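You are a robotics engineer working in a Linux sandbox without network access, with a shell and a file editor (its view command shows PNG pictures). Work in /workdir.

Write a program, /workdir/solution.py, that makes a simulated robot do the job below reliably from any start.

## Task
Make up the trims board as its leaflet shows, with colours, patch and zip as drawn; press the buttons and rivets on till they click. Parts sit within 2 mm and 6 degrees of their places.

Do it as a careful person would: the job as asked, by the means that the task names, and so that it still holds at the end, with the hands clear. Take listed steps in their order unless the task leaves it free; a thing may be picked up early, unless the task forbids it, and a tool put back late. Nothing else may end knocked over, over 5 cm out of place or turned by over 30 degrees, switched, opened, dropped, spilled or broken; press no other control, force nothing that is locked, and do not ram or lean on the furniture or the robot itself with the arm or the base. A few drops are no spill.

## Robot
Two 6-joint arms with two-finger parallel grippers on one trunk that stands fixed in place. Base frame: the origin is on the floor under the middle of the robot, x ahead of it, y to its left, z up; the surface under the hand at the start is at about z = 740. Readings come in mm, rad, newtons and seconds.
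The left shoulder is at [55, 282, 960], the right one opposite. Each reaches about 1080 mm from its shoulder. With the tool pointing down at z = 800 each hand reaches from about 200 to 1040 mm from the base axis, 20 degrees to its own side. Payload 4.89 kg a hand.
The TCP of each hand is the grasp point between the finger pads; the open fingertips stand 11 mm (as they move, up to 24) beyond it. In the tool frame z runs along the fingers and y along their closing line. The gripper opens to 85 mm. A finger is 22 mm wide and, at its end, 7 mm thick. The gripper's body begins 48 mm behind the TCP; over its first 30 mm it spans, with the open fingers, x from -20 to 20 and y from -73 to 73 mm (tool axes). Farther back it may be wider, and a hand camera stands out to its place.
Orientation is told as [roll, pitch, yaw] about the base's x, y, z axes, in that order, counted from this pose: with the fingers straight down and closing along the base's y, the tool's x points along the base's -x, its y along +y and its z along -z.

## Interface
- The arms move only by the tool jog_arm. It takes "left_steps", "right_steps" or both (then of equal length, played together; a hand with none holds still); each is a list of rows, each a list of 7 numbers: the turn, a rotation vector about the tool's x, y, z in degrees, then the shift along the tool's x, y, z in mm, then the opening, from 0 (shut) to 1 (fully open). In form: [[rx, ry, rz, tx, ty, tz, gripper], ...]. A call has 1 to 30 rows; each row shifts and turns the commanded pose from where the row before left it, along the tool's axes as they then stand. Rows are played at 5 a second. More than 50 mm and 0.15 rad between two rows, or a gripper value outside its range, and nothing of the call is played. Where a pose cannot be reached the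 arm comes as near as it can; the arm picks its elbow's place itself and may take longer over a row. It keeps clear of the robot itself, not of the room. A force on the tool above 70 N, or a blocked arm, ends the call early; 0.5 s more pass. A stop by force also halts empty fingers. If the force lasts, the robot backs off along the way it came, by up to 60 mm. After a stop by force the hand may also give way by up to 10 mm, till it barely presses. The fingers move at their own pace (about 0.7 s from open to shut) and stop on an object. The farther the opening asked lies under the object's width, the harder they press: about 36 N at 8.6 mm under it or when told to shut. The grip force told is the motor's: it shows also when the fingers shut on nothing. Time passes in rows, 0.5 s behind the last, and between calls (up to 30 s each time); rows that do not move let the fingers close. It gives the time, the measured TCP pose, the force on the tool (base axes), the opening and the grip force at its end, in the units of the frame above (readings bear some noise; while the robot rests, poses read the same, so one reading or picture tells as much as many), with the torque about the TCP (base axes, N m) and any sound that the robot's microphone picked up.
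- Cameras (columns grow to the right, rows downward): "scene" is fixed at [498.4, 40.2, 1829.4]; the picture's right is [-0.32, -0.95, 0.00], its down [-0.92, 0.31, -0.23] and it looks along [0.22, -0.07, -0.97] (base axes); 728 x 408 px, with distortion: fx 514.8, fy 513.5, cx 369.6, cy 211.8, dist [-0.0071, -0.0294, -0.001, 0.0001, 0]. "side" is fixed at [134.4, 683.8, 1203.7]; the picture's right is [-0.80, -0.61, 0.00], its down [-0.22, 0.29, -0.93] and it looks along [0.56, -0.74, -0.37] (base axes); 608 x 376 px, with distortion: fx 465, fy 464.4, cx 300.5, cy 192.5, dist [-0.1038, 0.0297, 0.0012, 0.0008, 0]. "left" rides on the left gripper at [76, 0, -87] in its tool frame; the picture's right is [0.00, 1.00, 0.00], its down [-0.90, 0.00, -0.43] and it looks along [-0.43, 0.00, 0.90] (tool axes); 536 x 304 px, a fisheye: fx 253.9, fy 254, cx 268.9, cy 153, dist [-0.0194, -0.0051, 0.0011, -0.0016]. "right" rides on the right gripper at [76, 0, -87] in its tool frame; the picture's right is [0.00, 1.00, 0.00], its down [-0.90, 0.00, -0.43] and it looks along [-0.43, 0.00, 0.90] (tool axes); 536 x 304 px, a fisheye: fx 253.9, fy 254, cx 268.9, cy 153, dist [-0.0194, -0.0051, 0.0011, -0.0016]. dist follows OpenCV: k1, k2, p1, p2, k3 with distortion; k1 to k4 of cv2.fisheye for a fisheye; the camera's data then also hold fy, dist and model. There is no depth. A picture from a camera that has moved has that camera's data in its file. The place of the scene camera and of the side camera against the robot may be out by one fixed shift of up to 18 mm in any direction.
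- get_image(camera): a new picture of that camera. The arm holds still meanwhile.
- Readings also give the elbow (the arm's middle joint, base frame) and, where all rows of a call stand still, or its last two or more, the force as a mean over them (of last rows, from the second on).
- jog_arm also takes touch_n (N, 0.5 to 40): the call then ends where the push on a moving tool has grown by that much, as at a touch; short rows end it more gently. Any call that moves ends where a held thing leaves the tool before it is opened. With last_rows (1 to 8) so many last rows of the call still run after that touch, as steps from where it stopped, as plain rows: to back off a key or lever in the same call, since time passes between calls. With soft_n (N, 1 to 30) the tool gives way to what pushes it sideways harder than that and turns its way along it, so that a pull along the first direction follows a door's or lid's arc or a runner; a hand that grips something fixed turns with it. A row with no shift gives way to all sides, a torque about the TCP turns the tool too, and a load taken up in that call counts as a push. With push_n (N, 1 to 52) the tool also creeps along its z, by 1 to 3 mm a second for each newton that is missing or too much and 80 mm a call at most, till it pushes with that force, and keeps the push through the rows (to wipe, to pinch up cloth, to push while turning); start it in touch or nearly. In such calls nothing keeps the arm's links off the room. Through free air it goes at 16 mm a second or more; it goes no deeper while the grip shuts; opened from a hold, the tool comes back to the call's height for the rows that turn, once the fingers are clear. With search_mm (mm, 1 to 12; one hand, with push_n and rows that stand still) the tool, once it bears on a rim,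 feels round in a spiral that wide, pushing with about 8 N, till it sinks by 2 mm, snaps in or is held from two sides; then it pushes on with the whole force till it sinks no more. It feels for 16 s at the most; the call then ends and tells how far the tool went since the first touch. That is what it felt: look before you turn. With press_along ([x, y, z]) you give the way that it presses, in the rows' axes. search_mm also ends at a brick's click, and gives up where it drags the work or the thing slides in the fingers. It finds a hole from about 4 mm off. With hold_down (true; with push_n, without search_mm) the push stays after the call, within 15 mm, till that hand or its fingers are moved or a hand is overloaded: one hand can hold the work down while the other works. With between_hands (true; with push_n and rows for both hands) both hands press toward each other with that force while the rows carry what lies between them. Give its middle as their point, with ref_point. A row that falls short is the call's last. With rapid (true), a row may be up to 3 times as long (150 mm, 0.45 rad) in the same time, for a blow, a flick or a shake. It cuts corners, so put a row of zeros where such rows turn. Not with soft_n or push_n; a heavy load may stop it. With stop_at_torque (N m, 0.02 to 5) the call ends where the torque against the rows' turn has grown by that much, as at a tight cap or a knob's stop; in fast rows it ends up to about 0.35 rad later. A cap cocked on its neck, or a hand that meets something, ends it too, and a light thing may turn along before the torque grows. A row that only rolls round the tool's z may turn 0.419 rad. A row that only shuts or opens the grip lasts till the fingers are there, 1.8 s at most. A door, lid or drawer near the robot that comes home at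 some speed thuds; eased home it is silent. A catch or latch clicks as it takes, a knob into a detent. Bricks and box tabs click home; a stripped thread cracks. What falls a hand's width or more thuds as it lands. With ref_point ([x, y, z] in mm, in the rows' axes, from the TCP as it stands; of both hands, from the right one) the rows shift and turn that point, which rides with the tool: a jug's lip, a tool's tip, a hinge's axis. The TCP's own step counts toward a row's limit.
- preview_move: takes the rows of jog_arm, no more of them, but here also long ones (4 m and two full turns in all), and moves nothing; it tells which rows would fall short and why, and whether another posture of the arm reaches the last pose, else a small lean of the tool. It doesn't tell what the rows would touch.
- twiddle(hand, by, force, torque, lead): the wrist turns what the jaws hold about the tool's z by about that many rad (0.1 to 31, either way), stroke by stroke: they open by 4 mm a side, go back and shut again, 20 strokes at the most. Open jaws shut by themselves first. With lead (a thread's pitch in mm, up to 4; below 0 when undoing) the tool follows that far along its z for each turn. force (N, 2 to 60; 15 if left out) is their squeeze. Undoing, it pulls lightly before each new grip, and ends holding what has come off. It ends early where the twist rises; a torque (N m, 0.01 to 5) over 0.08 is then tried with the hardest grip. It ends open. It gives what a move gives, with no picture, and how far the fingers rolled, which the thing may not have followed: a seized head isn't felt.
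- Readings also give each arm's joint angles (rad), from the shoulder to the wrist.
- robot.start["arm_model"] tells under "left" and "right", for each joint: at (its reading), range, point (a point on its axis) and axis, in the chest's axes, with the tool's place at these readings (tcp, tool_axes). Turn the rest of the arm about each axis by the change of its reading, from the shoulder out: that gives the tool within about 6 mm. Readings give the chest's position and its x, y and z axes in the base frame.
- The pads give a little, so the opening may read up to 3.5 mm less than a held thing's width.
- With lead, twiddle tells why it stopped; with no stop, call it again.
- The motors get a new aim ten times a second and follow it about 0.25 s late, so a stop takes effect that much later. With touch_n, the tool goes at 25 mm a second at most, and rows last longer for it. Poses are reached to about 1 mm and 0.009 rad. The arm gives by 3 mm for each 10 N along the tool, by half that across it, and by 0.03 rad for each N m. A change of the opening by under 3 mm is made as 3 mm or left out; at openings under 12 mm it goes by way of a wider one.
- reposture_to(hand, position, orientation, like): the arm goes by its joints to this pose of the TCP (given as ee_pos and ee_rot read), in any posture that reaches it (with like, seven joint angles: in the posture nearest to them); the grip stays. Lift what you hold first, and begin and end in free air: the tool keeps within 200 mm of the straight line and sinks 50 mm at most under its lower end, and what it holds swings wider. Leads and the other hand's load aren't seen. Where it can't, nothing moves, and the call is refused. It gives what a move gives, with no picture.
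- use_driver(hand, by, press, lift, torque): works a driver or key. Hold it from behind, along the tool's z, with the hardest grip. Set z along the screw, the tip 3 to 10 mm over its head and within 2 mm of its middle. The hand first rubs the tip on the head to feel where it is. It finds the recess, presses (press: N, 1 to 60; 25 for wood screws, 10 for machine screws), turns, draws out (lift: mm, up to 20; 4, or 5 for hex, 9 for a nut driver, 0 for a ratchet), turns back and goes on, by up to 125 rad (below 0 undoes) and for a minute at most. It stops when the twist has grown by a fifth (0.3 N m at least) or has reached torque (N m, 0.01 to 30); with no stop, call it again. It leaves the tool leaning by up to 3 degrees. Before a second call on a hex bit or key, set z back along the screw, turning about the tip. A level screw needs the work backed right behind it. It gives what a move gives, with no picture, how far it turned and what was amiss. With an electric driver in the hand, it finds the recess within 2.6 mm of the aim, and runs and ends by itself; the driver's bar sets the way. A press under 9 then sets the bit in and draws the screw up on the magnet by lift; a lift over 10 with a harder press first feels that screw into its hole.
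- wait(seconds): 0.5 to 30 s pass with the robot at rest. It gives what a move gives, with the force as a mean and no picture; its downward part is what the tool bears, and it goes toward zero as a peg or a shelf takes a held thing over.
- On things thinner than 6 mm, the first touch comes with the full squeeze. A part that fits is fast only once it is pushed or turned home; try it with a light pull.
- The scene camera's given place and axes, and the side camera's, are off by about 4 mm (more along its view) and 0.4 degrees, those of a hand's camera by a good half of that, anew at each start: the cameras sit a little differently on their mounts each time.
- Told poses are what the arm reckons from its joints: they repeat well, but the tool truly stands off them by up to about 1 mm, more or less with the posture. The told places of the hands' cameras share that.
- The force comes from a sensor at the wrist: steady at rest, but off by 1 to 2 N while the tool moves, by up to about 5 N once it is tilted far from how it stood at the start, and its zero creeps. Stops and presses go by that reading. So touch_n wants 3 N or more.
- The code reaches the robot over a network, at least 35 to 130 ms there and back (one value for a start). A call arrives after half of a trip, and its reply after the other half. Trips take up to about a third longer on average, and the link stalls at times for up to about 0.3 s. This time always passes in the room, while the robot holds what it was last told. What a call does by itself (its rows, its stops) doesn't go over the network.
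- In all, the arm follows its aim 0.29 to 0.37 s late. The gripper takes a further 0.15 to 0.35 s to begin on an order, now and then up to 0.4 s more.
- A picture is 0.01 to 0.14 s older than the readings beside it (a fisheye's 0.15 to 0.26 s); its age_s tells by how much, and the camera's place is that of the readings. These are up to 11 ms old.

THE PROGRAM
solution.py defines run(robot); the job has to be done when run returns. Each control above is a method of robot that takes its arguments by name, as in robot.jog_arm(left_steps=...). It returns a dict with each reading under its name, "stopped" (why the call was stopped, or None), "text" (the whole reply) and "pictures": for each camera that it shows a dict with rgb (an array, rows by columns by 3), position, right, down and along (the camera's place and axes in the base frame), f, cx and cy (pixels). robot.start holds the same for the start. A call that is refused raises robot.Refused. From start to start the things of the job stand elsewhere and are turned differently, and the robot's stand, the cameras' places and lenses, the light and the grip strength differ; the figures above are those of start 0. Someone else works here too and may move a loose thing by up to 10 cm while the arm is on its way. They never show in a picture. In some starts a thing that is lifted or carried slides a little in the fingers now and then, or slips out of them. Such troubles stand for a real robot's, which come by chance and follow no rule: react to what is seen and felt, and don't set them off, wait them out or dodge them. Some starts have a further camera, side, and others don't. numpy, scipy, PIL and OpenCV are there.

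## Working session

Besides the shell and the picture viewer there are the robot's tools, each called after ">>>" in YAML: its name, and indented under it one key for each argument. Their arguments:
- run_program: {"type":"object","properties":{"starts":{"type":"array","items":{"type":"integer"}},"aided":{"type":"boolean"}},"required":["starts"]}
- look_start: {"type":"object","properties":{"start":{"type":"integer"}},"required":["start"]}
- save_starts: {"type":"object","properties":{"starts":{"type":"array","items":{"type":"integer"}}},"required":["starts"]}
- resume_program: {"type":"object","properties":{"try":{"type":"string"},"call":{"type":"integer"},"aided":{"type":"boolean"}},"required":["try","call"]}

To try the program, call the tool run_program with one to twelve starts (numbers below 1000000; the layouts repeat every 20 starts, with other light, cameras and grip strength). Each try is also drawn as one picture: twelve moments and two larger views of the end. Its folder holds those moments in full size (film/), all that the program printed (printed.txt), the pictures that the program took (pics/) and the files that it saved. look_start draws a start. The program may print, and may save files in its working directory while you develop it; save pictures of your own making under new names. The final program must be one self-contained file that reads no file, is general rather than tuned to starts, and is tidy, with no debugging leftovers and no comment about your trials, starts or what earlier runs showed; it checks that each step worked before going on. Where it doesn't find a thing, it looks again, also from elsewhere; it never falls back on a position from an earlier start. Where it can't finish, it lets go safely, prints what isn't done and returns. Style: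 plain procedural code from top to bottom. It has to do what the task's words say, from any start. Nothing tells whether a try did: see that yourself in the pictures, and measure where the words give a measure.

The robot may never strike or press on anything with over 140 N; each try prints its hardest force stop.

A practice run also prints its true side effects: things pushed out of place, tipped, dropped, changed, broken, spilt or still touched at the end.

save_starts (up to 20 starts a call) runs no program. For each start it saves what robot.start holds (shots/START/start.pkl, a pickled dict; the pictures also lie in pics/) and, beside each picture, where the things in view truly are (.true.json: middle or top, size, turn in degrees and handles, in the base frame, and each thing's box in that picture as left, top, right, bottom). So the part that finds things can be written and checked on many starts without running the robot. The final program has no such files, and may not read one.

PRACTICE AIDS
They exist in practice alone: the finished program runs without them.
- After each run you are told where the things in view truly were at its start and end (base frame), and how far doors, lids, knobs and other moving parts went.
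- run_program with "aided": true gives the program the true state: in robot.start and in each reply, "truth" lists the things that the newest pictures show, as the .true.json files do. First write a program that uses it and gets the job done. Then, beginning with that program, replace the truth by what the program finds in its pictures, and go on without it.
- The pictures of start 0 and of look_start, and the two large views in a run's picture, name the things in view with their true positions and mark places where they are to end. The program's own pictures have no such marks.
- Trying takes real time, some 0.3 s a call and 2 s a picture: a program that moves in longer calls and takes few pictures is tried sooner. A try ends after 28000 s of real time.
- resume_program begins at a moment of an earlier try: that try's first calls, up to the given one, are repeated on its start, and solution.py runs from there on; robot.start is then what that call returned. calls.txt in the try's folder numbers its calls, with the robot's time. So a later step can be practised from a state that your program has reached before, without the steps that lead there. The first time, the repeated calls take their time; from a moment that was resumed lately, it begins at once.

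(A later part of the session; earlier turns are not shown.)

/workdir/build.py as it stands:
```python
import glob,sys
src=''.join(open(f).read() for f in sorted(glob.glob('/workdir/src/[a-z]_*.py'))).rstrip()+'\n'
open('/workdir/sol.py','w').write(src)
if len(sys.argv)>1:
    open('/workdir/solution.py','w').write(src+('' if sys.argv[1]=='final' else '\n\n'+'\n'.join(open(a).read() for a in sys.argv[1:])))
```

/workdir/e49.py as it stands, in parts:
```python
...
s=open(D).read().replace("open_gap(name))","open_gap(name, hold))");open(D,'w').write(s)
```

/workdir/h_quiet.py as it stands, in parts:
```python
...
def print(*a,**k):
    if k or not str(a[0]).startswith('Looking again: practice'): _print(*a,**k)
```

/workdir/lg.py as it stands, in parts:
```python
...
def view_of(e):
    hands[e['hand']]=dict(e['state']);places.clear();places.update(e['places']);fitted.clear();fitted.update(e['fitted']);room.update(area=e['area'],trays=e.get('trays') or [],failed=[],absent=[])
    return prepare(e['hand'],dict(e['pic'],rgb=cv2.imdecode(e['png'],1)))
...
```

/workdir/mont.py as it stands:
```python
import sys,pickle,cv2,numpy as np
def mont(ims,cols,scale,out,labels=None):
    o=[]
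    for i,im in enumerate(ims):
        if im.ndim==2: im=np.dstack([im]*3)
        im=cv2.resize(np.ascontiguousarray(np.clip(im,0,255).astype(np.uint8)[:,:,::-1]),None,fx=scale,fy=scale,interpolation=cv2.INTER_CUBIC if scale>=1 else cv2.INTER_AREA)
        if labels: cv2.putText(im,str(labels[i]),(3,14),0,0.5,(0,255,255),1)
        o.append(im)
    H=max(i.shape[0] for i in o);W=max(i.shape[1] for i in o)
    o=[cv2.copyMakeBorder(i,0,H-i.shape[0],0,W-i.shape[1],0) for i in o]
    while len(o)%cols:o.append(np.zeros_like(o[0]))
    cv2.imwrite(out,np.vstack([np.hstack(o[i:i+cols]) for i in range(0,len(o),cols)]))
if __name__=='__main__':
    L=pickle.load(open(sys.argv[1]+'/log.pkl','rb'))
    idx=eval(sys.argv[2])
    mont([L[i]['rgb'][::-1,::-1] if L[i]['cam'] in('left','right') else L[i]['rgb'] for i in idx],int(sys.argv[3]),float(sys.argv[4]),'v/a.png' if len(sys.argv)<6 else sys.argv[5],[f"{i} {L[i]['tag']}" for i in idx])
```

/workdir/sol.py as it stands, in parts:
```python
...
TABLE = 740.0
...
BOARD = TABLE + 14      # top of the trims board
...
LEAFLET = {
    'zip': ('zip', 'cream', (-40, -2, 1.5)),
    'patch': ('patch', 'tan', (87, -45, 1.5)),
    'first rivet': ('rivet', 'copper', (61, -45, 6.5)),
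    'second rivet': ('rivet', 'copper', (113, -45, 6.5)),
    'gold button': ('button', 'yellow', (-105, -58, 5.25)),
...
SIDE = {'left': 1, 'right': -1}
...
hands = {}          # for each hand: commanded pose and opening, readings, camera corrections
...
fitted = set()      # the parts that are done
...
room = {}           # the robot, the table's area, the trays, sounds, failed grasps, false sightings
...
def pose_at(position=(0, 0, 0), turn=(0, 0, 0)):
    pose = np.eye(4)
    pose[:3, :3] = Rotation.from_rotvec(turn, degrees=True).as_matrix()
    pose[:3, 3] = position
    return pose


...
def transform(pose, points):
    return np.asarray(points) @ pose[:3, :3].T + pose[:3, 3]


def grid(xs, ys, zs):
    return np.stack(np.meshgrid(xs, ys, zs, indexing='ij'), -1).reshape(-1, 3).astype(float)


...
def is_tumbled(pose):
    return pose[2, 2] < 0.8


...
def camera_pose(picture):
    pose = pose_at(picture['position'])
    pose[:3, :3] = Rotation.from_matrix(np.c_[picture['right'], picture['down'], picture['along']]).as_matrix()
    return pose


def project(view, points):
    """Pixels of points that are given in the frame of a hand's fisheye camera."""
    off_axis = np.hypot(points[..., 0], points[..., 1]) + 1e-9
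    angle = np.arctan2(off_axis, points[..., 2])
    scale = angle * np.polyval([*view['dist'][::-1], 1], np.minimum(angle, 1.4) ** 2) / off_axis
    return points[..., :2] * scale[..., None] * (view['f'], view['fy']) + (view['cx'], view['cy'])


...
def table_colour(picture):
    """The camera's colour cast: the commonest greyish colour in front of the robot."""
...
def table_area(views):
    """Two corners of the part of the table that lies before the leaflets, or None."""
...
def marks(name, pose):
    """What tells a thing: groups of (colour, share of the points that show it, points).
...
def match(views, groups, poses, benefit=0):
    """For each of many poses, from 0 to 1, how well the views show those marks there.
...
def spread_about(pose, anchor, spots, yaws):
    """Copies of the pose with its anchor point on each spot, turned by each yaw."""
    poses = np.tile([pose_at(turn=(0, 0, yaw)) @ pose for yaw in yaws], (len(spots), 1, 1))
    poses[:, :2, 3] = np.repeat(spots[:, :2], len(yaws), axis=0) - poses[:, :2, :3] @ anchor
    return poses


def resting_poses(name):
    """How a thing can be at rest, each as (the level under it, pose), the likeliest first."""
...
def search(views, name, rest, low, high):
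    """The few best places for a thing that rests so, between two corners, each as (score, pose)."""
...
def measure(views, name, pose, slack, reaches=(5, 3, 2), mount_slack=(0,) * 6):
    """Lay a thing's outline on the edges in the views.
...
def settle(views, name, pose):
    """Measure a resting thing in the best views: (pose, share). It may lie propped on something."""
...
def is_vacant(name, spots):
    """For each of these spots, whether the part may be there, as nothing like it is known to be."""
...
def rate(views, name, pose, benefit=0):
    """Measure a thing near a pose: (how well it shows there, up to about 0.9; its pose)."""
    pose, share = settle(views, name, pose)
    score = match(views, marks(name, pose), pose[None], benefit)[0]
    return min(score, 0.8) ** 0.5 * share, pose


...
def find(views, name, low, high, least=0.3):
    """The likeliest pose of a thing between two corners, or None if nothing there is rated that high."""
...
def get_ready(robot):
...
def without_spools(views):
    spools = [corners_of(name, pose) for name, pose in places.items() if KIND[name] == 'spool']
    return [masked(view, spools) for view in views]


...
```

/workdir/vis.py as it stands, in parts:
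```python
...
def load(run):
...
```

>>> run_program:
  starts: [700,701,702,703,704,705,706,707,708,709]

```text
start 700: the program ran to its end; ended at 1688 s after 914 calls; force stops 0; side effects: none; picture: runs/044_start700/film.png
truly, at the start (base frame, mm): trims board middle [654.0, -29.0, 761.0], turned 92.0 degrees; sample spool middle [778.0, -370.0, 775.0], turned 149.0 degrees; sample spool middle [671.0, -209.0, 775.0], turned 98.0 degrees; sample spool middle [639.0, -368.0, 755.0], turned 90.0 degrees; waist patch middle [676.0, 242.0, 758.0], turned -106.0 degrees; zip card middle [723.0, -291.0, 761.0], turned -86.0 degrees; tack button middle [774.0, 240.0, 761.0], turned -106.0 degrees; tack button middle [801.0, 337.0, 761.0], turned -106.0 degrees; tack button middle [761.0, 192.0, 761.0], turned -106.0 degrees; tack button middle [788.0, 288.0, 761.0], turned -106.0 degrees; patch rivet middle [710.0, 362.0, 759.0], turned -106.0 degrees; patch rivet middle [698.0, 319.0, 759.0], turned -106.0 degrees; button board middle [728.0, 279.0, 749.0], turned -106.0 degrees; spool board middle [768.0, -288.0, 750.0], turned -86.0 degrees; trims board leaflet middle [1005.0, -255.0, 873.0], turned -88.0 degrees
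truly, at the end (base frame, mm): trims board middle [654.0, -28.0, 761.0], turned 92.0 degrees; sample spool middle [600.0, -128.0, 781.0], turned 42.0 degrees; sample spool middle [632.0, -128.0, 771.0], turned 14.0 degrees; sample spool middle [639.0, -368.0, 755.0], turned 90.0 degrees; waist patch middle [695.0, 60.0, 755.0], turned 92.0 degrees; zip card middle [657.0, -69.0, 758.0], turned 92.0 degrees; tack button middle [716.0, -131.0, 759.0], turned -152.0 degrees; tack button middle [714.0, -89.0, 759.0], turned -153.0 degrees; tack button middle [712.0, -47.0, 759.0], turned -152.0 degrees; tack button middle [711.0, -5.0, 759.0], turned -42.0 degrees; patch rivet middle [694.0, 86.0, 761.0], turned -42.0 degrees; patch rivet middle [696.0, 34.0, 761.0], turned -53.0 degrees; button board middle [728.0, 280.0, 749.0], turned -106.0 degrees; spool board middle [768.0, -288.0, 750.0], turned -86.0 degrees
Looking again: the right hand lost its part.
Looking again: the white spool is not where it was.
Looking again: the white spool is nowhere to be seen.
Looking again: the white spool is nowhere to be seen.
Looking again: the white spool is nowhere to be seen.
Looking again: the white spool is not where it was.
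Looking again: the white spool is nowhere to be seen.
Looking again: the white spool is nowhere to be seen.
Looking again: the white spool is nowhere to be seen.
Looking again: the white spool is nowhere to be seen.
Looking again: the white spool is nowhere to be seen.
Looking again: the white spool is nowhere to be seen.
Stopped: the white spool could not be put on.
Not done: white spool, green spool

start 701: the program ran to its end; ended at 835 s after 449 calls; force stops 0; side effects: none; picture: runs/044_start701/film.png
truly, at the start (base frame, mm): trims board middle [800.0, -133.0, 761.0], turned 152.0 degrees; sample spool middle [899.0, -493.0, 775.0], turned 139.0 degrees; sample spool middle [941.0, -368.0, 775.0], turned 141.0 degrees; sample spool middle [782.0, -450.0, 775.0], turned 46.0 degrees; waist patch middle [831.0, 107.0, 758.0], turned -91.0 degrees; zip card middle [832.0, -412.0, 761.0], turned -88.0 degrees; tack button middle [926.0, 130.0, 761.0], turned -91.0 degrees; tack button middle [928.0, 230.0, 761.0], turned -91.0 degrees; tack button middle [925.0, 80.0, 761.0], turned -91.0 degrees; tack button middle [927.0, 180.0, 761.0], turned -91.0 degrees; patch rivet middle [833.0, 232.0, 759.0], turned -91.0 degrees; patch rivet middle [832.0, 187.0, 759.0], turned -91.0 degrees; button board middle [872.0, 156.0, 749.0], turned -91.0 degrees; spool board middle [877.0, -411.0, 750.0], turned -88.0 degrees
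truly, at the end (base frame, mm): trims board middle [802.0, -136.0, 761.0], turned 151.0 degrees; sample spool middle [860.0, -233.0, 781.0], turned 91.0 degrees; sample spool middle [809.0, -205.0, 781.0], turned 62.0 degrees; sample spool middle [758.0, -177.0, 781.0], turned -103.0 degrees; waist patch middle [747.0, -55.0, 755.0], turned 151.0 degrees; zip card middle [838.0, -154.0, 758.0], turned 151.0 degrees; tack button middle [922.0, -136.0, 759.0], turned -36.0 degrees; tack button middle [885.0, -116.0, 759.0], turned -58.0 degrees; tack button middle [848.0, -96.0, 759.0], turned -80.0 degrees; tack button middle [812.0, -75.0, 759.0], turned -77.0 degrees; patch rivet middle [725.0, -42.0, 761.0], turned 30.0 degrees; patch rivet middle [770.0, -67.0, 761.0], turned 20.0 degrees
Looking again: the gold button does not show in its place.
The trims board is made up.

start 702: the program ran to its end; ended at 634 s after 371 calls; force stops 0; side effects: none; picture: runs/044_start702/film.png
truly, at the start (base frame, mm): trims board middle [674.0, 48.0, 761.0], turned -14.0 degrees; sample spool middle [810.0, -290.0, 775.0], turned 129.0 degrees; sample spool middle [773.0, -125.0, 775.0], turned 150.0 degrees; sample spool middle [720.0, -200.0, 775.0], turned 107.0 degrees; waist patch middle [653.0, 336.0, 758.0], turned -107.0 degrees; zip card middle [665.0, -210.0, 761.0], turned -82.0 degrees; tack button middle [751.0, 332.0, 761.0], turned -107.0 degrees; tack button middle [781.0, 427.0, 761.0], turned -107.0 degrees; tack button middle [736.0, 284.0, 761.0], turned -107.0 degrees; tack button middle [766.0, 380.0, 761.0], turned -107.0 degrees; patch rivet middle [690.0, 456.0, 759.0], turned -107.0 degrees; patch rivet middle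 [677.0, 413.0, 759.0], turned -107.0 degrees; button board middle [706.0, 372.0, 749.0], turned -107.0 degrees; spool board middle [710.0, -204.0, 750.0], turned -82.0 degrees; tension bar leaflet middle [954.0, 295.0, 873.0], turned -90.0 degrees; trims board leaflet middle [954.0, -145.0, 873.0], turned -90.0 degrees
truly, at the end (base frame, mm): trims board middle [674.0, 48.0, 761.0], turned -14.0 degrees; sample spool middle [594.0, 126.0, 781.0], turned -105.0 degrees; sample spool middle [650.0, 113.0, 781.0], turned -94.0 degrees; sample spool middle [706.0, 98.0, 781.0], turned 143.0 degrees; waist patch middle [748.0, -17.0, 755.0], turned -15.0 degrees; zip card middle [635.0, 55.0, 758.0], turned -14.0 degrees; tack button middle [559.0, 17.0, 759.0], turned 99.0 degrees; tack button middle [599.0, 7.0, 759.0], turned 98.0 degrees; tack button middle [640.0, -4.0, 759.0], turned 99.0 degrees; tack button middle [681.0, -14.0, 759.0], turned -152.0 degrees; patch rivet middle [723.0, -11.0, 761.0], turned -151.0 degrees; patch rivet middle [773.0, -24.0, 761.0], turned -132.0 degrees; button board middle [706.0, 372.0, 749.0], turned -107.0 degrees
The trims board is made up.

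start 703: the program ran to its end; ended at 673 s after 371 calls; force stops 0; side effects: none; picture: runs/044_start703/film.png
truly, at the start (base frame, mm): trims board middle [690.0, -95.0, 761.0], turned 3.0 degrees; sample spool middle [843.0, -272.0, 755.0], turned -34.0 degrees; sample spool middle [864.0, -375.0, 775.0], turned 53.0 degrees; sample spool middle [829.0, -449.0, 775.0], turned 122.0 degrees; waist patch middle [749.0, 85.0, 758.0], turned -79.0 degrees; zip card middle [723.0, -359.0, 761.0], turned -128.0 degrees; tack button middle [837.0, 129.0, 761.0], turned -79.0 degrees; tack button middle [817.0, 227.0, 761.0], turned -79.0 degrees; tack button middle [847.0, 80.0, 761.0], turned -79.0 degrees; tack button middle [827.0, 178.0, 761.0], turned -79.0 degrees; patch rivet middle [724.0, 208.0, 759.0], turned -79.0 degrees; patch rivet middle [733.0, 164.0, 759.0], turned -79.0 degrees; button board middle [778.0, 142.0, 749.0], turned -79.0 degrees; spool board middle [759.0, -387.0, 750.0], turned -128.0 degrees
truly, at the end (base frame, mm): trims board middle [690.0, -95.0, 761.0], turned 3.0 degrees; sample spool middle [590.0, -42.0, 781.0], turned -119.0 degrees; sample spool middle [648.0, -40.0, 781.0], turned -174.0 degrees; sample spool middle [706.0, -37.0, 781.0], turned 176.0 degrees; waist patch middle [779.0, -136.0, 755.0], turned 3.0 degrees; zip card middle [651.0, -99.0, 758.0], turned 3.0 degrees; tack button middle [588.0, -158.0, 759.0], turned 144.0 degrees; tack button middle [630.0, -156.0, 759.0], turned 143.0 degrees; tack button middle [672.0, -154.0, 759.0], turned 144.0 degrees; tack button middle [714.0, -152.0, 759.0], turned -106.0 degrees; patch rivet middle [806.0, -135.0, 761.0], turned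 -75.0 degrees; patch rivet middle [754.0, -137.0, 761.0], turned -106.0 degrees; spool board middle [759.0, -387.0, 750.0], turned -128.0 degrees
The trims board is made up.

start 704: the program ran to its end; ended at 957 s after 522 calls; force stops 0; side effects: none; picture: runs/044_start704/film.png
truly, at the start (base frame, mm): trims board middle [757.0, 44.0, 761.0], turned 11.0 degrees; sample spool middle [859.0, -335.0, 775.0], turned -160.0 degrees; sample spool middle [781.0, -308.0, 775.0], turned -167.0 degrees; sample spool middle [719.0, -161.0, 775.0], turned 58.0 degrees; waist patch middle [785.0, 229.0, 758.0], turned -86.0 degrees; zip card middle [755.0, -217.0, 761.0], turned -106.0 degrees; tack button middle [878.0, 261.0, 761.0], turned -86.0 degrees; tack button middle [871.0, 360.0, 761.0], turned -86.0 degrees; tack button middle [882.0, 211.0, 761.0], turned -86.0 degrees; tack button middle [875.0, 310.0, 761.0], turned -86.0 degrees; patch rivet middle [776.0, 353.0, 759.0], turned -86.0 degrees; patch rivet middle [780.0, 308.0, 759.0], turned -86.0 degrees; button board middle [822.0, 281.0, 749.0], turned -86.0 degrees; spool board middle [798.0, -230.0, 750.0], turned -106.0 degrees; tension bar leaflet middle [1054.0, 245.0, 873.0], turned -90.0 degrees
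truly, at the end (base frame, mm): trims board middle [757.0, 44.0, 761.0], turned 11.0 degrees; sample spool middle [651.0, 82.0, 781.0], turned 4.0 degrees; sample spool middle [707.0, 93.0, 781.0], turned -41.0 degrees; sample spool middle [765.0, 104.0, 781.0], turned 123.0 degrees; waist patch middle [851.0, 16.0, 755.0], turned 11.0 degrees; zip card middle [719.0, 35.0, 758.0], turned 11.0 degrees; tack button middle [665.0, -33.0, 759.0], turned -115.0 degrees; tack button middle [706.0, -25.0, 759.0], turned 146.0 degrees; tack button middle [748.0, -17.0, 759.0], turned 60.0 degrees; tack button middle [789.0, -9.0, 759.0], turned -97.0 degrees; patch rivet middle [826.0, 11.0, 761.0], turned -104.0 degrees; patch rivet middle [877.0, 21.0, 761.0], turned -84.0 degrees
Looking again: the left hand lost its part.
Looking again: the right hand lost its part.
Looking again: the left hand lost its part.
The trims board is made up.

start 705: the program ran to its end; ended at 615 s after 363 calls; force stops 0; side effects: none; picture: runs/044_start705/film.png
truly, at the start (base frame, mm): trims board middle [760.0, -32.0, 761.0], turned -151.0 degrees; sample spool middle [862.0, -345.0, 775.0], turned -91.0 degrees; sample spool middle [914.0, -242.0, 775.0], turned -93.0 degrees; sample spool middle [911.0, -307.0, 775.0], turned -93.0 degrees; waist patch middle [817.0, 190.0, 758.0], turned -92.0 degrees; zip card middle [816.0, -302.0, 761.0], turned -93.0 degrees; tack button middle [913.0, 212.0, 761.0], turned -92.0 degrees; tack button middle [916.0, 312.0, 761.0], turned -92.0 degrees; tack button middle [912.0, 163.0, 761.0], turned -92.0 degrees; tack button middle [914.0, 262.0, 761.0], turned -92.0 degrees; patch rivet middle [821.0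, 315.0, 759.0], turned -92.0 degrees; patch rivet middle [820.0, 270.0, 759.0], turned -92.0 degrees; spool board middle [861.0, -304.0, 750.0], turned -93.0 degrees
truly, at the end (base frame, mm): trims board middle [759.0, -32.0, 761.0], turned -151.0 degrees; sample spool middle [872.0, -33.0, 781.0], turned -92.0 degrees; sample spool middle [822.0, -62.0, 781.0], turned -113.0 degrees; sample spool middle [771.0, -90.0, 781.0], turned 166.0 degrees; waist patch middle [662.0, -36.0, 755.0], turned -150.0 degrees; zip card middle [794.0, -11.0, 758.0], turned -150.0 degrees; tack button middle [822.0, 70.0, 759.0], turned -43.0 degrees; tack button middle [785.0, 50.0, 759.0], turned -22.0 degrees; tack button middle [749.0, 29.0, 759.0], turned -22.0 degrees; tack button middle [712.0, 8.0, 759.0], turned -22.0 degrees; patch rivet middle [684.0, -23.0, 761.0], turned 85.0 degrees; patch rivet middle [639.0, -48.0, 761.0], turned 106.0 degrees
The trims board is made up.

start 706: the program ran to its end; ended at 609 s after 355 calls; force stops 0; side effects: none; picture: runs/044_start706/film.png
truly, at the start (base frame, mm): trims board middle [755.0, 71.0, 761.0], turned 7.0 degrees; sample spool middle [884.0, -246.0, 775.0], turned 4.0 degrees; sample spool middle [800.0, -153.0, 775.0], turned -55.0 degrees; sample spool middle [807.0, -235.0, 775.0], turned -115.0 degrees; waist patch middle [786.0, 326.0, 758.0], turned -82.0 degrees; zip card middle [752.0, -233.0, 761.0], turned -69.0 degrees; tack button middle [877.0, 364.0, 761.0], turned -82.0 degrees; tack button middle [863.0, 463.0, 761.0], turned -82.0 degrees; tack button middle [884.0, 314.0, 761.0], turned -82.0 degrees; tack button middle [870.0, 413.0, 761.0], turned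 -82.0 degrees; patch rivet middle [769.0, 449.0, 759.0], turned -82.0 degrees; patch rivet middle [775.0, 405.0, 759.0], turned -82.0 degrees; spool board middle [794.0, -217.0, 750.0], turned -69.0 degrees; button board middle [819.0, 381.0, 749.0], turned -82.0 degrees
truly, at the end (base frame, mm): trims board middle [755.0, 71.0, 761.0], turned 7.0 degrees; sample spool middle [650.0, 115.0, 781.0], turned 151.0 degrees; sample spool middle [708.0, 122.0, 781.0], turned 82.0 degrees; sample spool middle [765.0, 129.0, 781.0], turned -57.0 degrees; waist patch middle [846.0, 38.0, 755.0], turned 8.0 degrees; zip card middle [715.0, 64.0, 758.0], turned 8.0 degrees; tack button middle [658.0, -1.0, 759.0], turned 146.0 degrees; tack button middle [700.0, 5.0, 759.0], turned 146.0 degrees; tack button middle [742.0, 10.0, 759.0], turned 146.0 degrees; tack button middle [783.0, 16.0, 759.0], turned -104.0 degrees; patch rivet middle [873.0, 41.0, 761.0], turned -83.0 degrees; patch rivet middle [821.0, 34.0, 761.0], turned -104.0 degrees
The trims board is made up.

start 707: the program ran to its end; ended at 848 s after 453 calls; force stops 0; side effects: none; picture: runs/044_start707/film.png
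truly, at the start (base frame, mm): trims board middle [708.0, -64.0, 761.0], turned -13.0 degrees; sample spool middle [865.0, -492.0, 755.0], turned 4.0 degrees; sample spool middle [871.0, -369.0, 775.0], turned -176.0 degrees; sample spool middle [760.0, -218.0, 755.0], turned 166.0 degrees; waist patch middle [778.0, 138.0, 758.0], turned -94.0 degrees; zip card middle [785.0, -350.0, 761.0], turned -90.0 degrees; tack button middle [875.0, 156.0, 761.0], turned -94.0 degrees; tack button middle [882.0, 256.0, 761.0], turned -94.0 degrees; tack button middle [871.0, 106.0, 761.0], turned -94.0 degrees; tack button middle [878.0, 206.0, 761.0], turned -94.0 degrees; patch rivet middle [787.0, 262.0, 759.0], turned -94.0 degrees; patch rivet middle [784.0, 217.0, 759.0], turned -94.0 degrees; spool board middle [830.0, -350.0, 750.0], turned -90.0 degrees; trims board leaflet middle [1048.0, -319.0, 873.0], turned -92.0 degrees; button board middle [821.0, 185.0, 749.0], turned -94.0 degrees
truly, at the end (base frame, mm): trims board middle [708.0, -65.0, 761.0], turned -13.0 degrees; sample spool middle [625.0, 12.0, 781.0], turned -110.0 degrees; sample spool middle [682.0, 0.0, 781.0], turned -60.0 degrees; sample spool middle [738.0, -13.0, 781.0], turned -1.0 degrees; waist patch middle [783.0, -128.0, 755.0], turned -12.0 degrees; zip card middle [668.0, -58.0, 758.0], turned -13.0 degrees; tack button middle [593.0, -98.0, 759.0], turned 113.0 degrees; tack button middle [634.0, -107.0, 759.0], turned 105.0 degrees; tack button middle [675.0, -116.0, 759.0], turned 104.0 degrees; tack button middle [716.0, -126.0, 759.0], turned -137.0 degrees; patch rivet middle [808.0, -133.0, 761.0], turned -108.0 degrees; patch rivet middle [757.0, -122.0, 761.0], turned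 -137.0 degrees
Looking again: the right hand lost its part.
The trims board is made up.

start 708: the program ran to its end; ended at 582 s after 360 calls; force stops 0; side effects: none; picture: runs/044_start708/film.png
truly, at the start (base frame, mm): trims board middle [721.0, -77.0, 761.0], turned 171.0 degrees; sample spool middle [861.0, -444.0, 775.0], turned 104.0 degrees; sample spool middle [918.0, -287.0, 767.0], turned 48.0 degrees; sample spool middle [809.0, -422.0, 775.0], turned 111.0 degrees; waist patch middle [793.0, 113.0, 758.0], turned -83.0 degrees; zip card middle [762.0, -438.0, 761.0], turned -83.0 degrees; tack button middle [885.0, 148.0, 761.0], turned -83.0 degrees; tack button middle [874.0, 248.0, 761.0], turned -83.0 degrees; tack button middle [891.0, 99.0, 761.0], turned -83.0 degrees; tack button middle [879.0, 198.0, 761.0], turned -83.0 degrees; patch rivet middle [779.0, 237.0, 759.0], turned -83.0 degrees; patch rivet middle [784.0, 192.0, 759.0], turned -83.0 degrees; button board middle [827.0, 167.0, 749.0], turned -83.0 degrees
truly, at the end (base frame, mm): trims board middle [721.0, -77.0, 761.0], turned 171.0 degrees; sample spool middle [809.0, -149.0, 781.0], turned 76.0 degrees; sample spool middle [752.0, -139.0, 781.0], turned -12.0 degrees; sample spool middle [695.0, -131.0, 781.0], turned -28.0 degrees; waist patch middle [642.0, -20.0, 755.0], turned 171.0 degrees; zip card middle [760.0, -81.0, 758.0], turned 171.0 degrees; tack button middle [833.0, -36.0, 759.0], turned -72.0 degrees; tack button middle [792.0, -29.0, 759.0], turned -52.0 degrees; tack button middle [750.0, -23.0, 759.0], turned -53.0 degrees; tack button middle [709.0, -17.0, 759.0], turned -52.0 degrees; patch rivet middle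 [667.0, -24.0, 761.0], turned 48.0 degrees; patch rivet middle [616.0, -16.0, 761.0], turned 38.0 degrees; spool board middle [806.0, -432.0, 750.0], turned -83.0 degrees
The trims board is made up.

start 709: the program ran to its end; ended at 711 s after 400 calls; force stops 0; side effects: none; picture: runs/044_start709/film.png
truly, at the start (base frame, mm): trims board middle [693.0, -138.0, 761.0], turned -95.0 degrees; sample spool middle [635.0, -443.0, 755.0], turned 88.0 degrees; sample spool middle [831.0, -362.0, 775.0], turned -93.0 degrees; sample spool middle [689.0, -338.0, 775.0], turned 107.0 degrees; waist patch middle [729.0, 83.0, 758.0], turned -80.0 degrees; zip card middle [732.0, -421.0, 761.0], turned -93.0 degrees; tack button middle [818.0, 125.0, 761.0], turned -80.0 degrees; tack button middle [800.0, 223.0, 761.0], turned -80.0 degrees; tack button middle [827.0, 76.0, 761.0], turned -80.0 degrees; tack button middle [809.0, 174.0, 761.0], turned -80.0 degrees; patch rivet middle [707.0, 206.0, 759.0], turned -80.0 degrees; patch rivet middle [715.0, 162.0, 759.0], turned -80.0 degrees; spool board middle [777.0, -424.0, 750.0], turned -93.0 degrees; trims board leaflet middle [1006.0, -359.0, 873.0], turned -88.0 degrees; button board middle [759.0, 140.0, 749.0], turned -80.0 degrees
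truly, at the end (base frame, mm): trims board middle [694.0, -137.0, 761.0], turned -95.0 degrees; sample spool middle [759.0, -45.0, 781.0], turned 56.0 degrees; sample spool middle [754.0, -103.0, 781.0], turned -58.0 degrees; sample spool middle [749.0, -160.0, 781.0], turned 63.0 degrees; waist patch middle [642.0, -220.0, 755.0], turned -95.0 degrees; zip card middle [695.0, -97.0, 758.0], turned -95.0 degrees; tack button middle [645.0, -28.0, 759.0], turned 25.0 degrees; tack button middle [641.0, -70.0, 759.0], turned 45.0 degrees; tack button middle [638.0, -111.0, 759.0], turned 46.0 degrees; tack button middle [634.0, -153.0, 759.0], turned 156.0 degrees; patch rivet middle [644.0, -194.0, 761.0], turned 154.0 degrees; patch rivet middle [639.0, -246.0, 761.0], turned 175.0 degrees; spool board middle [777.0, -424.0, 750.0], turned -93.0 degrees
The trims board is made up.
```

```bash
cd /workdir && cat mk114.py | head -20; python3 - <<'E'
import cv2,json,glob,numpy as np
import sol as S
fs=sorted(glob.glob('runs/044_start700/pics/*_[lr]*.png'),key=lambda f:int(f.split('/')[-1].split('_')[0]))
ims=[];names=[]
for f in fs[66:]:
    j=json.load(open(f[:-4]+'.json'));C=S.camera_pose(j);p=S.transform(S.inv(C),np.array((632,-128,771.)))
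    px=S.project(j,p)
    if np.linalg.norm(p)<400 and 30<px[1]<215 and 60<px[0]<470 and len(ims)<12:
        h=int(60*254/np.linalg.norm(p));im=cv2.resize(cv2.getRectSubPix(cv2.imread(f),(2*h,2*h),tuple(px)),(180,180),interpolation=cv2.INTER_CUBIC)
        cv2.putText(im,f.split('/')[-1][:5],(2,12),0,.4,(0,255,0),1);ims.append(im)
cv2.imwrite('v/white700.png',np.vstack([np.hstack(ims[:6]),np.hstack(ims[6:12])]))
E
```

```text
from lg import *
import json
L=getlog('027_start114');ref=[e for e in L if e['hand']=='left' and e['name']=='black button'][0]
rel=inv(camera_pose(ref['pic']))@ref['state']['pose']
def ent(i,gap,c):
    f=f'runs/026_start114/pics/{i}_left';j=json.load(open(f+'.json'));rgb=cv2.imread(f+'.png')[...,::-1]
    pl=dict(ref['places']);pl['board']=pose_at((677.5,-30.6,BOARD),(0,0,-178));pl['black button']=pose_at(c)
    for n in ref['fitted']: pl[n]=pl['board']@pose_at(LEAFLET[n][2])
    return dict(ref,pic=j,png=cv2.imencode('.png',rgb)[1],state=dict(ref['state'],pose=camera_pose(j)@rel,gap=gap,load=None),places=pl)
D=[]
for idx,c,t in (((422,424,426,430),(667,52,759),180),((478,480,482,486),(696,28,764),180),((522,524,526,530),(699,27,762),150),((569,571,573,577),(695,24,764),180),((642,644,646,650),(701,30,762),150),((686,688,690,694),(699,32,762),150)):
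    D.append(dict(run='026_114',i=idx[0],name='black button',es=[ent(i,85 if k<3 else 32,c) for k,i in enumerate(idx)],true=dict(centre=c,tilt=t)))
pickle.dump(D,open('studs114.pkl','wb'))
```

View /workdir/v/white700.png

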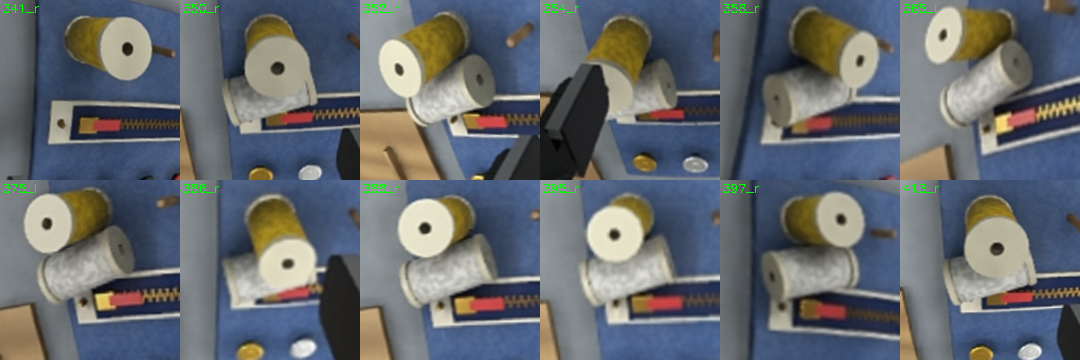

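```bash
cd /workdir && cat > mk700.py <<'E'
from lg import *
import json
d='runs/044_start700/pics/';s=pickle.load(open('shots/0/start.pkl','rb'))
class R: start=s
get_ready(R);rel={h:inv(camera_pose(s['pictures'][h]))@hands[h]['pose'] for h in SIDE};base={h:dict(hands[h]) for h in SIDE}
def pic(f): return dict(json.load(open(f[:-4]+'.json')),rgb=cv2.imread(f)[...,::-1].copy())
fs=sorted(glob.glob(d+'*_[lr]*.png'),key=lambda f:int(f.split('/')[-1].split('_')[0]))
cast={h:table_colour(pic(d+f'000_{h}.png')) for h in SIDE};mount={h:np.eye(4) for h in SIDE}
B=pose_at((654,-28.3,BOARD),(0,0,92));done=list(LEAFLET)[:9];pl={'board':B,**{n:B@pose_at(LEAFLET[n][2]) for n in done}};area=None
def ent(f):
    h='left' if 'left' in f else 'right';p=pic(f);rgb=p.pop('rgb')
    return dict(i=int(f.split('/')[-1].split('_')[0]),pic=p,png=cv2.imencode('.png',rgb)[1],hand=h,state=dict(base[h],cast=cast[h],mount=mount[h],pose=camera_pose(p)@rel[h],gap=85),places=pl,fitted=set(done),area=area,truth=None)
area=table_area([view_of(ent(f)) for f in fs[:4]])
for h,k in(('right',4),('left',7)):
    V=[view_of(ent(f)) for f in fs[k:k+3]];fitted.clear()
    b,sh,mount[h]=measure(V,'board',B,(8,8,0,0,0,3),(10,5,3,2),(3,3,3,.4,.4,.4))
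E=[ent(f) for f in fs[66:150]];G=[(k,list(g)) for k,g in itertools.groupby(E,lambda e:round((e['state']['pose'][2,3]-TABLE)/10))]
G=[(k,g) for k,g in G if g[0]['i']>345 and len(g)>2];print([(k,g[0]['i'],len(g)) for k,g in G]);pickle.dump(G,open('white700.pkl','wb'))
E
python3 mk700.py; cat > t57.py <<'E'
from lg import *
n='white spool';G=pickle.load(open('white700.pkl','rb'));P=pose_at((632,-128,770),(0,0,104))@pose_at(turn=(0,-90,0))
for k,es in G[:8]:
    V=[view_of(e) for e in es];r,Q=rate(V,n,P);W=without_spools(V)
    print(k,es[0]['i'],[float(match(V,[g],Q[None])[0].round(2)) for g in marks(n,Q)],'sh %.2f rate %.2f'%(settle(V,n,P)[1],r),'| masked',[float(match(W,[g],Q[None])[0].round(2)) for g in marks(n,Q)],'sh %.2f rate %.2f'%(settle(W,n,P)[1],rate(W,n,P)[0]))
v=view_of(G[0][1][1]);x,y=project(v,transform(inv(v['camera']),np.array((636,-128,783.)))).round().astype(int);print(v['tones'][y-3:y+4,x-3:x+4].mean((0,1)),{h:hands[h]['cast'] for h in hands})
E
python3 t57.py
```

```text
[(11, 350, 3), (22, 356, 6), (19, 371, 10), (26, 395, 4), (11, 405, 6), (22, 420, 6), (19, 435, 10), (26, 458, 4), (11, 470, 3), (22, 476, 6), (19, 491, 10), (26, 514, 4), (11, 527, 3), (22, 533, 6)]
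11 350 [1.0, 0.95, 0.66, 0.68] sh 0.70 rate 0.46 | masked [1.0, 0.99, 0.89, 0.73] sh 0.80 rate 0.65
22 356 [1.0, 0.89, 0.93, 0.7] sh 0.73 rate 0.55 | masked [1.0, 1.0, 0.92, 0.87] sh 0.81 rate 0.70
19 371 [1.0, 0.97, 0.55, 0.74] sh 0.82 rate 0.52 | masked [1.0, 1.0, 0.55, 0.82] sh 0.79 rate 0.53
26 395 [1.0, 1.0, 0.61, 0.78] sh 0.76 rate 0.52 | masked [1.0, 1.0, 0.71, 0.78] sh 0.81 rate 0.61
11 405 [1.0, 0.95, 0.65, 0.71] sh 0.69 rate 0.46 | masked [1.0, 1.0, 0.88, 0.76] sh 0.82 rate 0.67
22 420 [1.0, 0.89, 0.93, 0.82] sh 0.80 rate 0.66 | masked [1.0, 1.0, 0.89, 0.99] sh 0.85 rate 0.76
19 435 [1.0, 0.91, 0.77, 0.62] sh 0.84 rate 0.56 | masked [1.0, 0.98, 0.83, 0.8] sh 0.78 rate 0.64
26 458 [1.0, 0.98, 0.63, 0.73] sh 0.72 rate 0.48 | masked [1.0, 1.0, 0.76, 0.72] sh 0.76 rate 0.56
[ 0.05 -0.06  0.27] {'right': array([0.95, 1.  , 1.03]), 'left': array([0.95, 1.  , 1.03])}
```

```bash
cd /workdir && cat > t58.py <<'E'
from lg import *
n='white spool';G=pickle.load(open('white700.pkl','rb'));c=np.array((632,-128))
for k,es in (G[1],G[3]):
    V=[view_of(e) for e in es];low,high=room['area']
    for level,rest in resting_poses(n):
        if level>=BOARD and is_tumbled(rest):
            groups=marks(n,rest);anchor=groups[0][2].mean(0);spots=grid(np.arange(low[0],high[0],6),np.arange(low[1],high[1],6),0);spots=spots[is_vacant(n,spots)]
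            o=[]
            for probe in (groups[0][2][:1],groups[0][2]):
                first=match(V,[(*groups[0][:2],probe)],spread_about(rest,anchor,spots,[0]));j=norm(spots[:,:2]-c,axis=1).argmin()
                o.append('d %.0f first %.2f max %.2f rank %d'%(norm(spots[j,:2]-c),first[j],first.max(),(first>first[j]).sum()))
                spots=spots[np.argsort(-first)[:1+np.sum(first>.3*first.max())]]
            print(k,level,o,[(round(float(s),2),p[:2,3].round().tolist()) for s,p in search(V,n,rest,low,high)])
    P=find(V,n,low,high);print('find',None if P is None else P[:3,3])
E
python3 t58.py
```

```text
22 754.0 ['d 4 first 1.00 max 1.00 rank 0', 'd 4 first 0.92 max 1.00 rank 568'] [(0.67, [378.0, -473.0]), (0.66, [374.0, 422.0]), (0.68, [892.0, -88.0])]
22 761.0 ['d 4 first 1.00 max 1.00 rank 0', 'd 4 first 0.78 max 1.00 rank 966'] [(0.67, [385.0, -464.0]), (0.66, [374.0, 414.0]), (0.61, [456.0, 421.0])]
find None
26 754.0 ['d 4 first 1.00 max 1.00 rank 0', 'd 4 first 0.91 max 1.00 rank 551'] [(0.94, [453.0, 416.0]), (0.67, [552.0, -466.0]), (0.64, [546.0, 433.0])]
26 761.0 ['d 4 first 1.00 max 1.00 rank 0', 'd 4 first 0.92 max 1.00 rank 644'] [(0.65, [545.0, -460.0]), (0.94, [449.0, 410.0]), (0.61, [896.0, 370.0])]
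find None
```

```bash
cd /workdir && grep -n "^def " src/b_vision.py && cat t58.py
```

```text
3:def camera_pose(picture):
9:def project(view, points):
17:def sample(image, pixels):
21:def masked(view, solids):
31:def finger_solids(tool, gap):
40:def tones_of(rgb):
45:def table_colour(picture):
61:def prepare(hand, picture):
80:def likeness(view, colour):
91:def table_area(views):
111:def card_marks(kind, colour, pose):
127:def spool_marks(colour, pose):
139:def stud_marks(kind, colour, pose):
153:def marks(name, pose):
172:def match(views, groups, poses, benefit=0):
193:def spread_about(pose, anchor, spots, yaws):
200:def resting_poses(name):
212:def has_level(name, pose, level):
222:def nearest_rest(name, pose):
233:def oddness(name, pose):
245:def search(views, name, rest, low, high):
274:def silhouette(rim, bottom, top, eye):
283:def spool_rims(colour, eye):
303:def stud_rims(kind, eye):
319:def outline(name, eye):
344:def find_edges(view, name, to_camera, reach):
365:def vertex(before, peak, after):
370:def find_pins(view, to_camera, reach):
396:def measure(views, name, pose, slack, reaches=(5, 3, 2), mount_slack=(0,) * 6):
434:def sight(view, pose):
440:def find_hole(views, name, pose):
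457:def best_fit(views, name, tries, best):
467:def settle(views, name, pose):
492:def fits_ground(views, name, pose, level):
501:def is_vacant(name, spots):
515:def rate(views, name, pose, benefit=0):
522:def is_unexpected(name, pose, last):
529:def find(views, name, low, high, least=0.3):
from lg import *
n='white spool';G=pickle.load(open('white700.pkl','rb'));c=np.array((632,-128))
for k,es in (G[1],G[3]):
    V=[view_of(e) for e in es];low,high=room['area']
    for level,rest in resting_poses(n):
        if level>=BOARD and is_tumbled(rest):
            groups=marks(n,rest);anchor=groups[0][2].mean(0);spots=grid(np.arange(low[0],high[0],6),np.arange(low[1],high[1],6),0);spots=spots[is_vacant(n,spots)]
            o=[]
            for probe in (groups[0][2][:1],groups[0][2]):
                first=match(V,[(*groups[0][:2],probe)],spread_about(rest,anchor,spots,[0]));j=norm(spots[:,:2]-c,axis=1).argmin()
                o.append('d %.0f first %.2f max %.2f rank %d'%(norm(spots[j,:2]-c),first[j],first.max(),(first>first[j]).sum()))
                spots=spots[np.argsort(-first)[:1+np.sum(first>.3*first.max())]]
            print(k,level,o,[(round(float(s),2),p[:2,3].round().tolist()) for s,p in search(V,n,rest,low,high)])
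    P=find(V,n,low,high);print('find',None if P is None else P[:3,3])
```

```bash
cd /workdir && cat src/a_head.py
```

```text
"""Make up the trims board: zip, patch, rivets, buttons, spools, in the leaflet's order.

Lengths are in mm, angles in degrees, forces in N. A pose is a 4 x 4 matrix in the base frame.
"""
import itertools
import re

import cv2
import numpy as np
from numpy.linalg import inv, norm
from scipy.ndimage import map_coordinates
from scipy.spatial.transform import Rotation
from scipy.special import erf

# ---------------------------------------------------------------- the things of the job

TABLE = 740.0
TRAY = TABLE + 8        # top of the two wooden boards that the parts come on
BOARD = TABLE + 14      # top of the trims board
DEPTH = 585             # of the table, from the leaflets to just short of its front edge

# The leaflet, step by step: kind, colour, and the middle of the part in the board's frame.
# That frame lies in the middle of the board's top, with the label toward +x, +y.
LEAFLET = {
    'zip': ('zip', 'cream', (-40, -2, 1.5)),
    'patch': ('patch', 'tan', (87, -45, 1.5)),
    'first rivet': ('rivet', 'copper', (61, -45, 6.5)),
    'second rivet': ('rivet', 'copper', (113, -45, 6.5)),
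    'gold button': ('button', 'yellow', (-105, -58, 5.25)),
    'silver button': ('button', 'silver', (-63, -58, 5.25)),
    'black button': ('button', 'black', (-21, -58, 5.25)),
    'red button': ('button', 'red', (21, -58, 5.25)),
    'yellow spool': ('spool', 'yellow', (-98, 57, 27.5)),
    'white spool': ('spool', 'white', (-40, 57, 27.5)),
    'green spool': ('spool', 'green', (18, 57, 27.5)),
}
KIND = {'board': 'board', **{name: step[0] for name, step in LEAFLET.items()}}
COLOUR = {'board': 'blue', **{name: step[1] for name, step in LEAFLET.items()}}
# Half the size of each kind of part, and the height of what it comes on.
HALF = {'zip': (80, 16, 1.5), 'patch': (36, 25, 1.5), 'rivet': (7, 7, 3.5),
        'button': (10, 10, 5.25), 'spool': (16, 16, 27.5)}
HOLDER = {'zip': TRAY + 9, 'patch': TRAY + 9, 'rivet': TRAY + 8, 'button': TRAY + 8, 'spool': TRAY}
# How a part can lie when it has tumbled: its tilt, and the height of its middle.
TUMBLED = {'zip': ((182.4, 4.9),), 'patch': ((180, 1.5),), 'spool': ((90, 15.3),),
           'button': ((180, 5.25), (49, 6.9), (90, 10)), 'rivet': ((180, 3.5), (61, 5.7))}
# On the trims board a fallen part may also lie higher: on the pegs, on a card, on the buttons.
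LEDGES = {'zip': (14, 27), 'patch': (14, 27), 'rivet': (3.5,), 'button': (3.5,), 'spool': (7,)}
CARDS = ('zip', 'patch')
ROUND = ('rivet', 'button', 'spool')
HEAD = {'rivet': (0.7, 1.7), 'button': (0.8, 2.7)}      # the head's rim, counted down from its top
# Where the pads take a part: how far above its middle, and how deep behind the fingertips.
GRIP = {'zip': (0, 3), 'patch': (0, 3), 'rivet': (2, 3), 'button': (3, 3.5), 'spool': (20, 14)}
ALONG = {'zip': (0, 16, -16, 31, -31), 'patch': (0, 14, -14, 24, -24)}      # and where along a card
# How far above its place a part meets its pin, where the fingers let it go, and how much higher still will do.
ENTRY = {'zip': (9, 2, 3), 'patch': (6.3, 2, 3), 'rivet': (3.3, 1, 1.3),
         'button': (5.3, 1.2, 2.2), 'spool': (27, 0, 8)}

# What stands up from the board: x, y, radius, height.
PINS = ([(x, 57, 2.7, 27) for x in (-98, -40, 18)] + [(x, -2, 2, 9) for x in (-112, 32)]
        + [(x, -58, 1.1, 5.3) for x in (-105, -63, -21, 21)] + [(x, -45, 1.1, 6.3) for x in (61, 113)])

# The two wooden boards, each in the frame of the card that comes on it: its middle, its rails
# (x, half length) and its posts (x, y).
TRAYS = {'zip': ((0, 45), ((-50, 20), (50, 20)), ((-65, 95), (0, 95), (65, 95))),
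         'patch': ((-50, 40), ((-15, 17), (15, 17)), ((-80, 0), (-125, 0), (25, 95), (-25, 95), (-75, 95), (-125, 95)))}

# Colours as ranges of log(red / green), log(blue / green) and log brightness, all counted
# from the table's colour, and how softly the ranges end.
TONES = {
    'table': ((-0.02, -0.02, -0.7), (0.02, 0.02, 0.6), 0.03),
    'wood': ((0.16, -0.42, -0.8), (0.28, -0.26, 0.6), 0.06),
    'blue': ((-0.35, 0.18, -1.6), (-0.06, 0.60, 0.4), 0.08),
    'cream': ((0.03, -0.20, -0.4), (0.11, -0.09, 1.5), 0.05),
    'white': ((0.03, -0.16, -0.5), (0.09, -0.05, 1.5), 0.03),
    'silver': ((0.01, -0.12, -0.4), (0.08, -0.01, 1.5), 0.07),
    'black': ((-0.04, -0.24, -3.0), (0.20, 0.04, -0.7), 0.08),
    'tan': ((0.27, -0.50, -0.8), (0.36, -0.41, 0.6), 0.05),
    'copper': ((0.45, -0.75, -1.5), (0.90, -0.38, 0.8), 0.10),
    'red': ((0.50, -0.25, -1.5), (1.60, 0.10, 0.8), 0.14),
    'yellow': ((0.05, -1.80, -1.5), (0.38, -0.68, 1.0), 0.12),
    'green': ((-1.20, -0.80, -1.8), (-0.30, -0.25, 0.6), 0.14),
}
DARK_HOLE = 0.24        # how much darker than its rim, in log brightness, a shank's hole is at least
GROUND = ('table', 'wood', 'blue', 'tan', 'white')

# ---------------------------------------------------------------- the robot

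SIDE = {'left': 1, 'right': -1}
FULL_GAP = 85.0
CLEAR = TABLE + 85      # hand and load travel above this, over everything on the table
ROLL = 200              # how far a part that falls from there may roll
# Rounds of looks over the table: the height, and for each hand its stops (back from the leaflets, aside).
SURVEYS = ((260, ((290, 110), (200, 320))),
           (220, ((170, 130), (300, 350), (470, 140))),
           (190, ((480, 250), (380, 170), (250, 30), (130, 230), (200, 400))))
SHIFTS = (0, 60, -60)   # each time that the rounds begin anew, they lie so far to one side
AWKWARD = 45            # a grasp that costs more than this is the last resort
SECOND_GRIP = 12        # the cost of having to set a part down and take it anew
DOWN = np.diag([-1.0, 1.0, -1.0, 1.0])      # the tool with its fingers straight down

hands = {}          # for each hand: commanded pose and opening, readings, camera corrections
places = {}         # where each thing was seen last
fitted = set()      # the parts that are done
snapped = set()     # the buttons and rivets that have clicked
perched = set()     # those that were felt not to sit rightly on their tacks
room = {}           # the robot, the table's area, the trays, sounds, failed grasps, false sightings


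class Trouble(Exception):
    """A step did not work out."""


class HemmedIn(Trouble):
    """A part lies where the fingers can't get round it."""


# ---------------------------------------------------------------- geometry

def pose_at(position=(0, 0, 0), turn=(0, 0, 0)):
    pose = np.eye(4)
    pose[:3, :3] = Rotation.from_rotvec(turn, degrees=True).as_matrix()
    pose[:3, 3] = position
    return pose


def nudged(pose, shift=(0, 0, 0), turn=(0, 0, 0)):
    """The pose shifted, and turned about its own origin, along the base axes."""
    result = pose_at(turn=turn) @ pose
    result[:3, 3] = pose[:3, 3] + shift
    return result


def at_height(pose, z):
    return nudged(pose, (0, 0, z - pose[2, 3]))


def turn_between(first, second):
    return Rotation.from_matrix(second[:3, :3] @ first[:3, :3].T).as_rotvec(degrees=True)


def transform(pose, points):
    return np.asarray(points) @ pose[:3, :3].T + pose[:3, 3]


def grid(xs, ys, zs):
    return np.stack(np.meshgrid(xs, ys, zs, indexing='ij'), -1).reshape(-1, 3).astype(float)


def circle(radius, z, count=12):
    """Points round a circle, and their outward normals."""
    angle = np.arange(count) * 2 * np.pi / count
    normals = np.c_[np.cos(angle), np.sin(angle), 0 * angle]
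    return normals * radius + (0, 0, z), normals


def rectangle(x0, x1, y0, y1, z, count=10, inset=0.1):
    """Points round a rectangle, leaving out a share of each side at the corners, and their normals."""
    along = np.linspace(inset, 1 - inset, count)
    xs, ys = x0 + (x1 - x0) * along, y0 + (y1 - y0) * along
    points = np.r_[grid(x0, ys, z), grid(x1, ys, z), grid(xs, y0, z), grid(xs, y1, z)]
    return points, np.repeat([(-1.0, 0, 0), (1, 0, 0), (0, -1, 0), (0, 1, 0)], count, axis=0)


def corners_of(name, pose):
    return transform(pose, grid(*np.outer(HALF[KIND[name]], (-1, 1))))


def is_tumbled(pose):
    return pose[2, 2] < 0.8


def is_face_down(pose):
    return pose[2, 2] < -0.5


def is_askew(pose):
    return pose[2, 2] < 0.998


def has_heading(name, pose):
    """Whether it matters how the thing is turned about the vertical."""
    return KIND[name] not in ROUND or abs(pose[2, 2]) < 0.8


def over_board(pose):
    return bool((abs(transform(inv(places['board']), pose[:3, 3])[:2]) < (130, 90)).all())


def fingertip(gap):
    """How far the fingertips stand beyond the TCP at this opening."""
    return np.interp(gap, (0, 13, 21, 34, 47, 59, 72, 85), (23.6, 24, 24, 22.8, 21.2, 19.1, 15.7, 10.6))
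```

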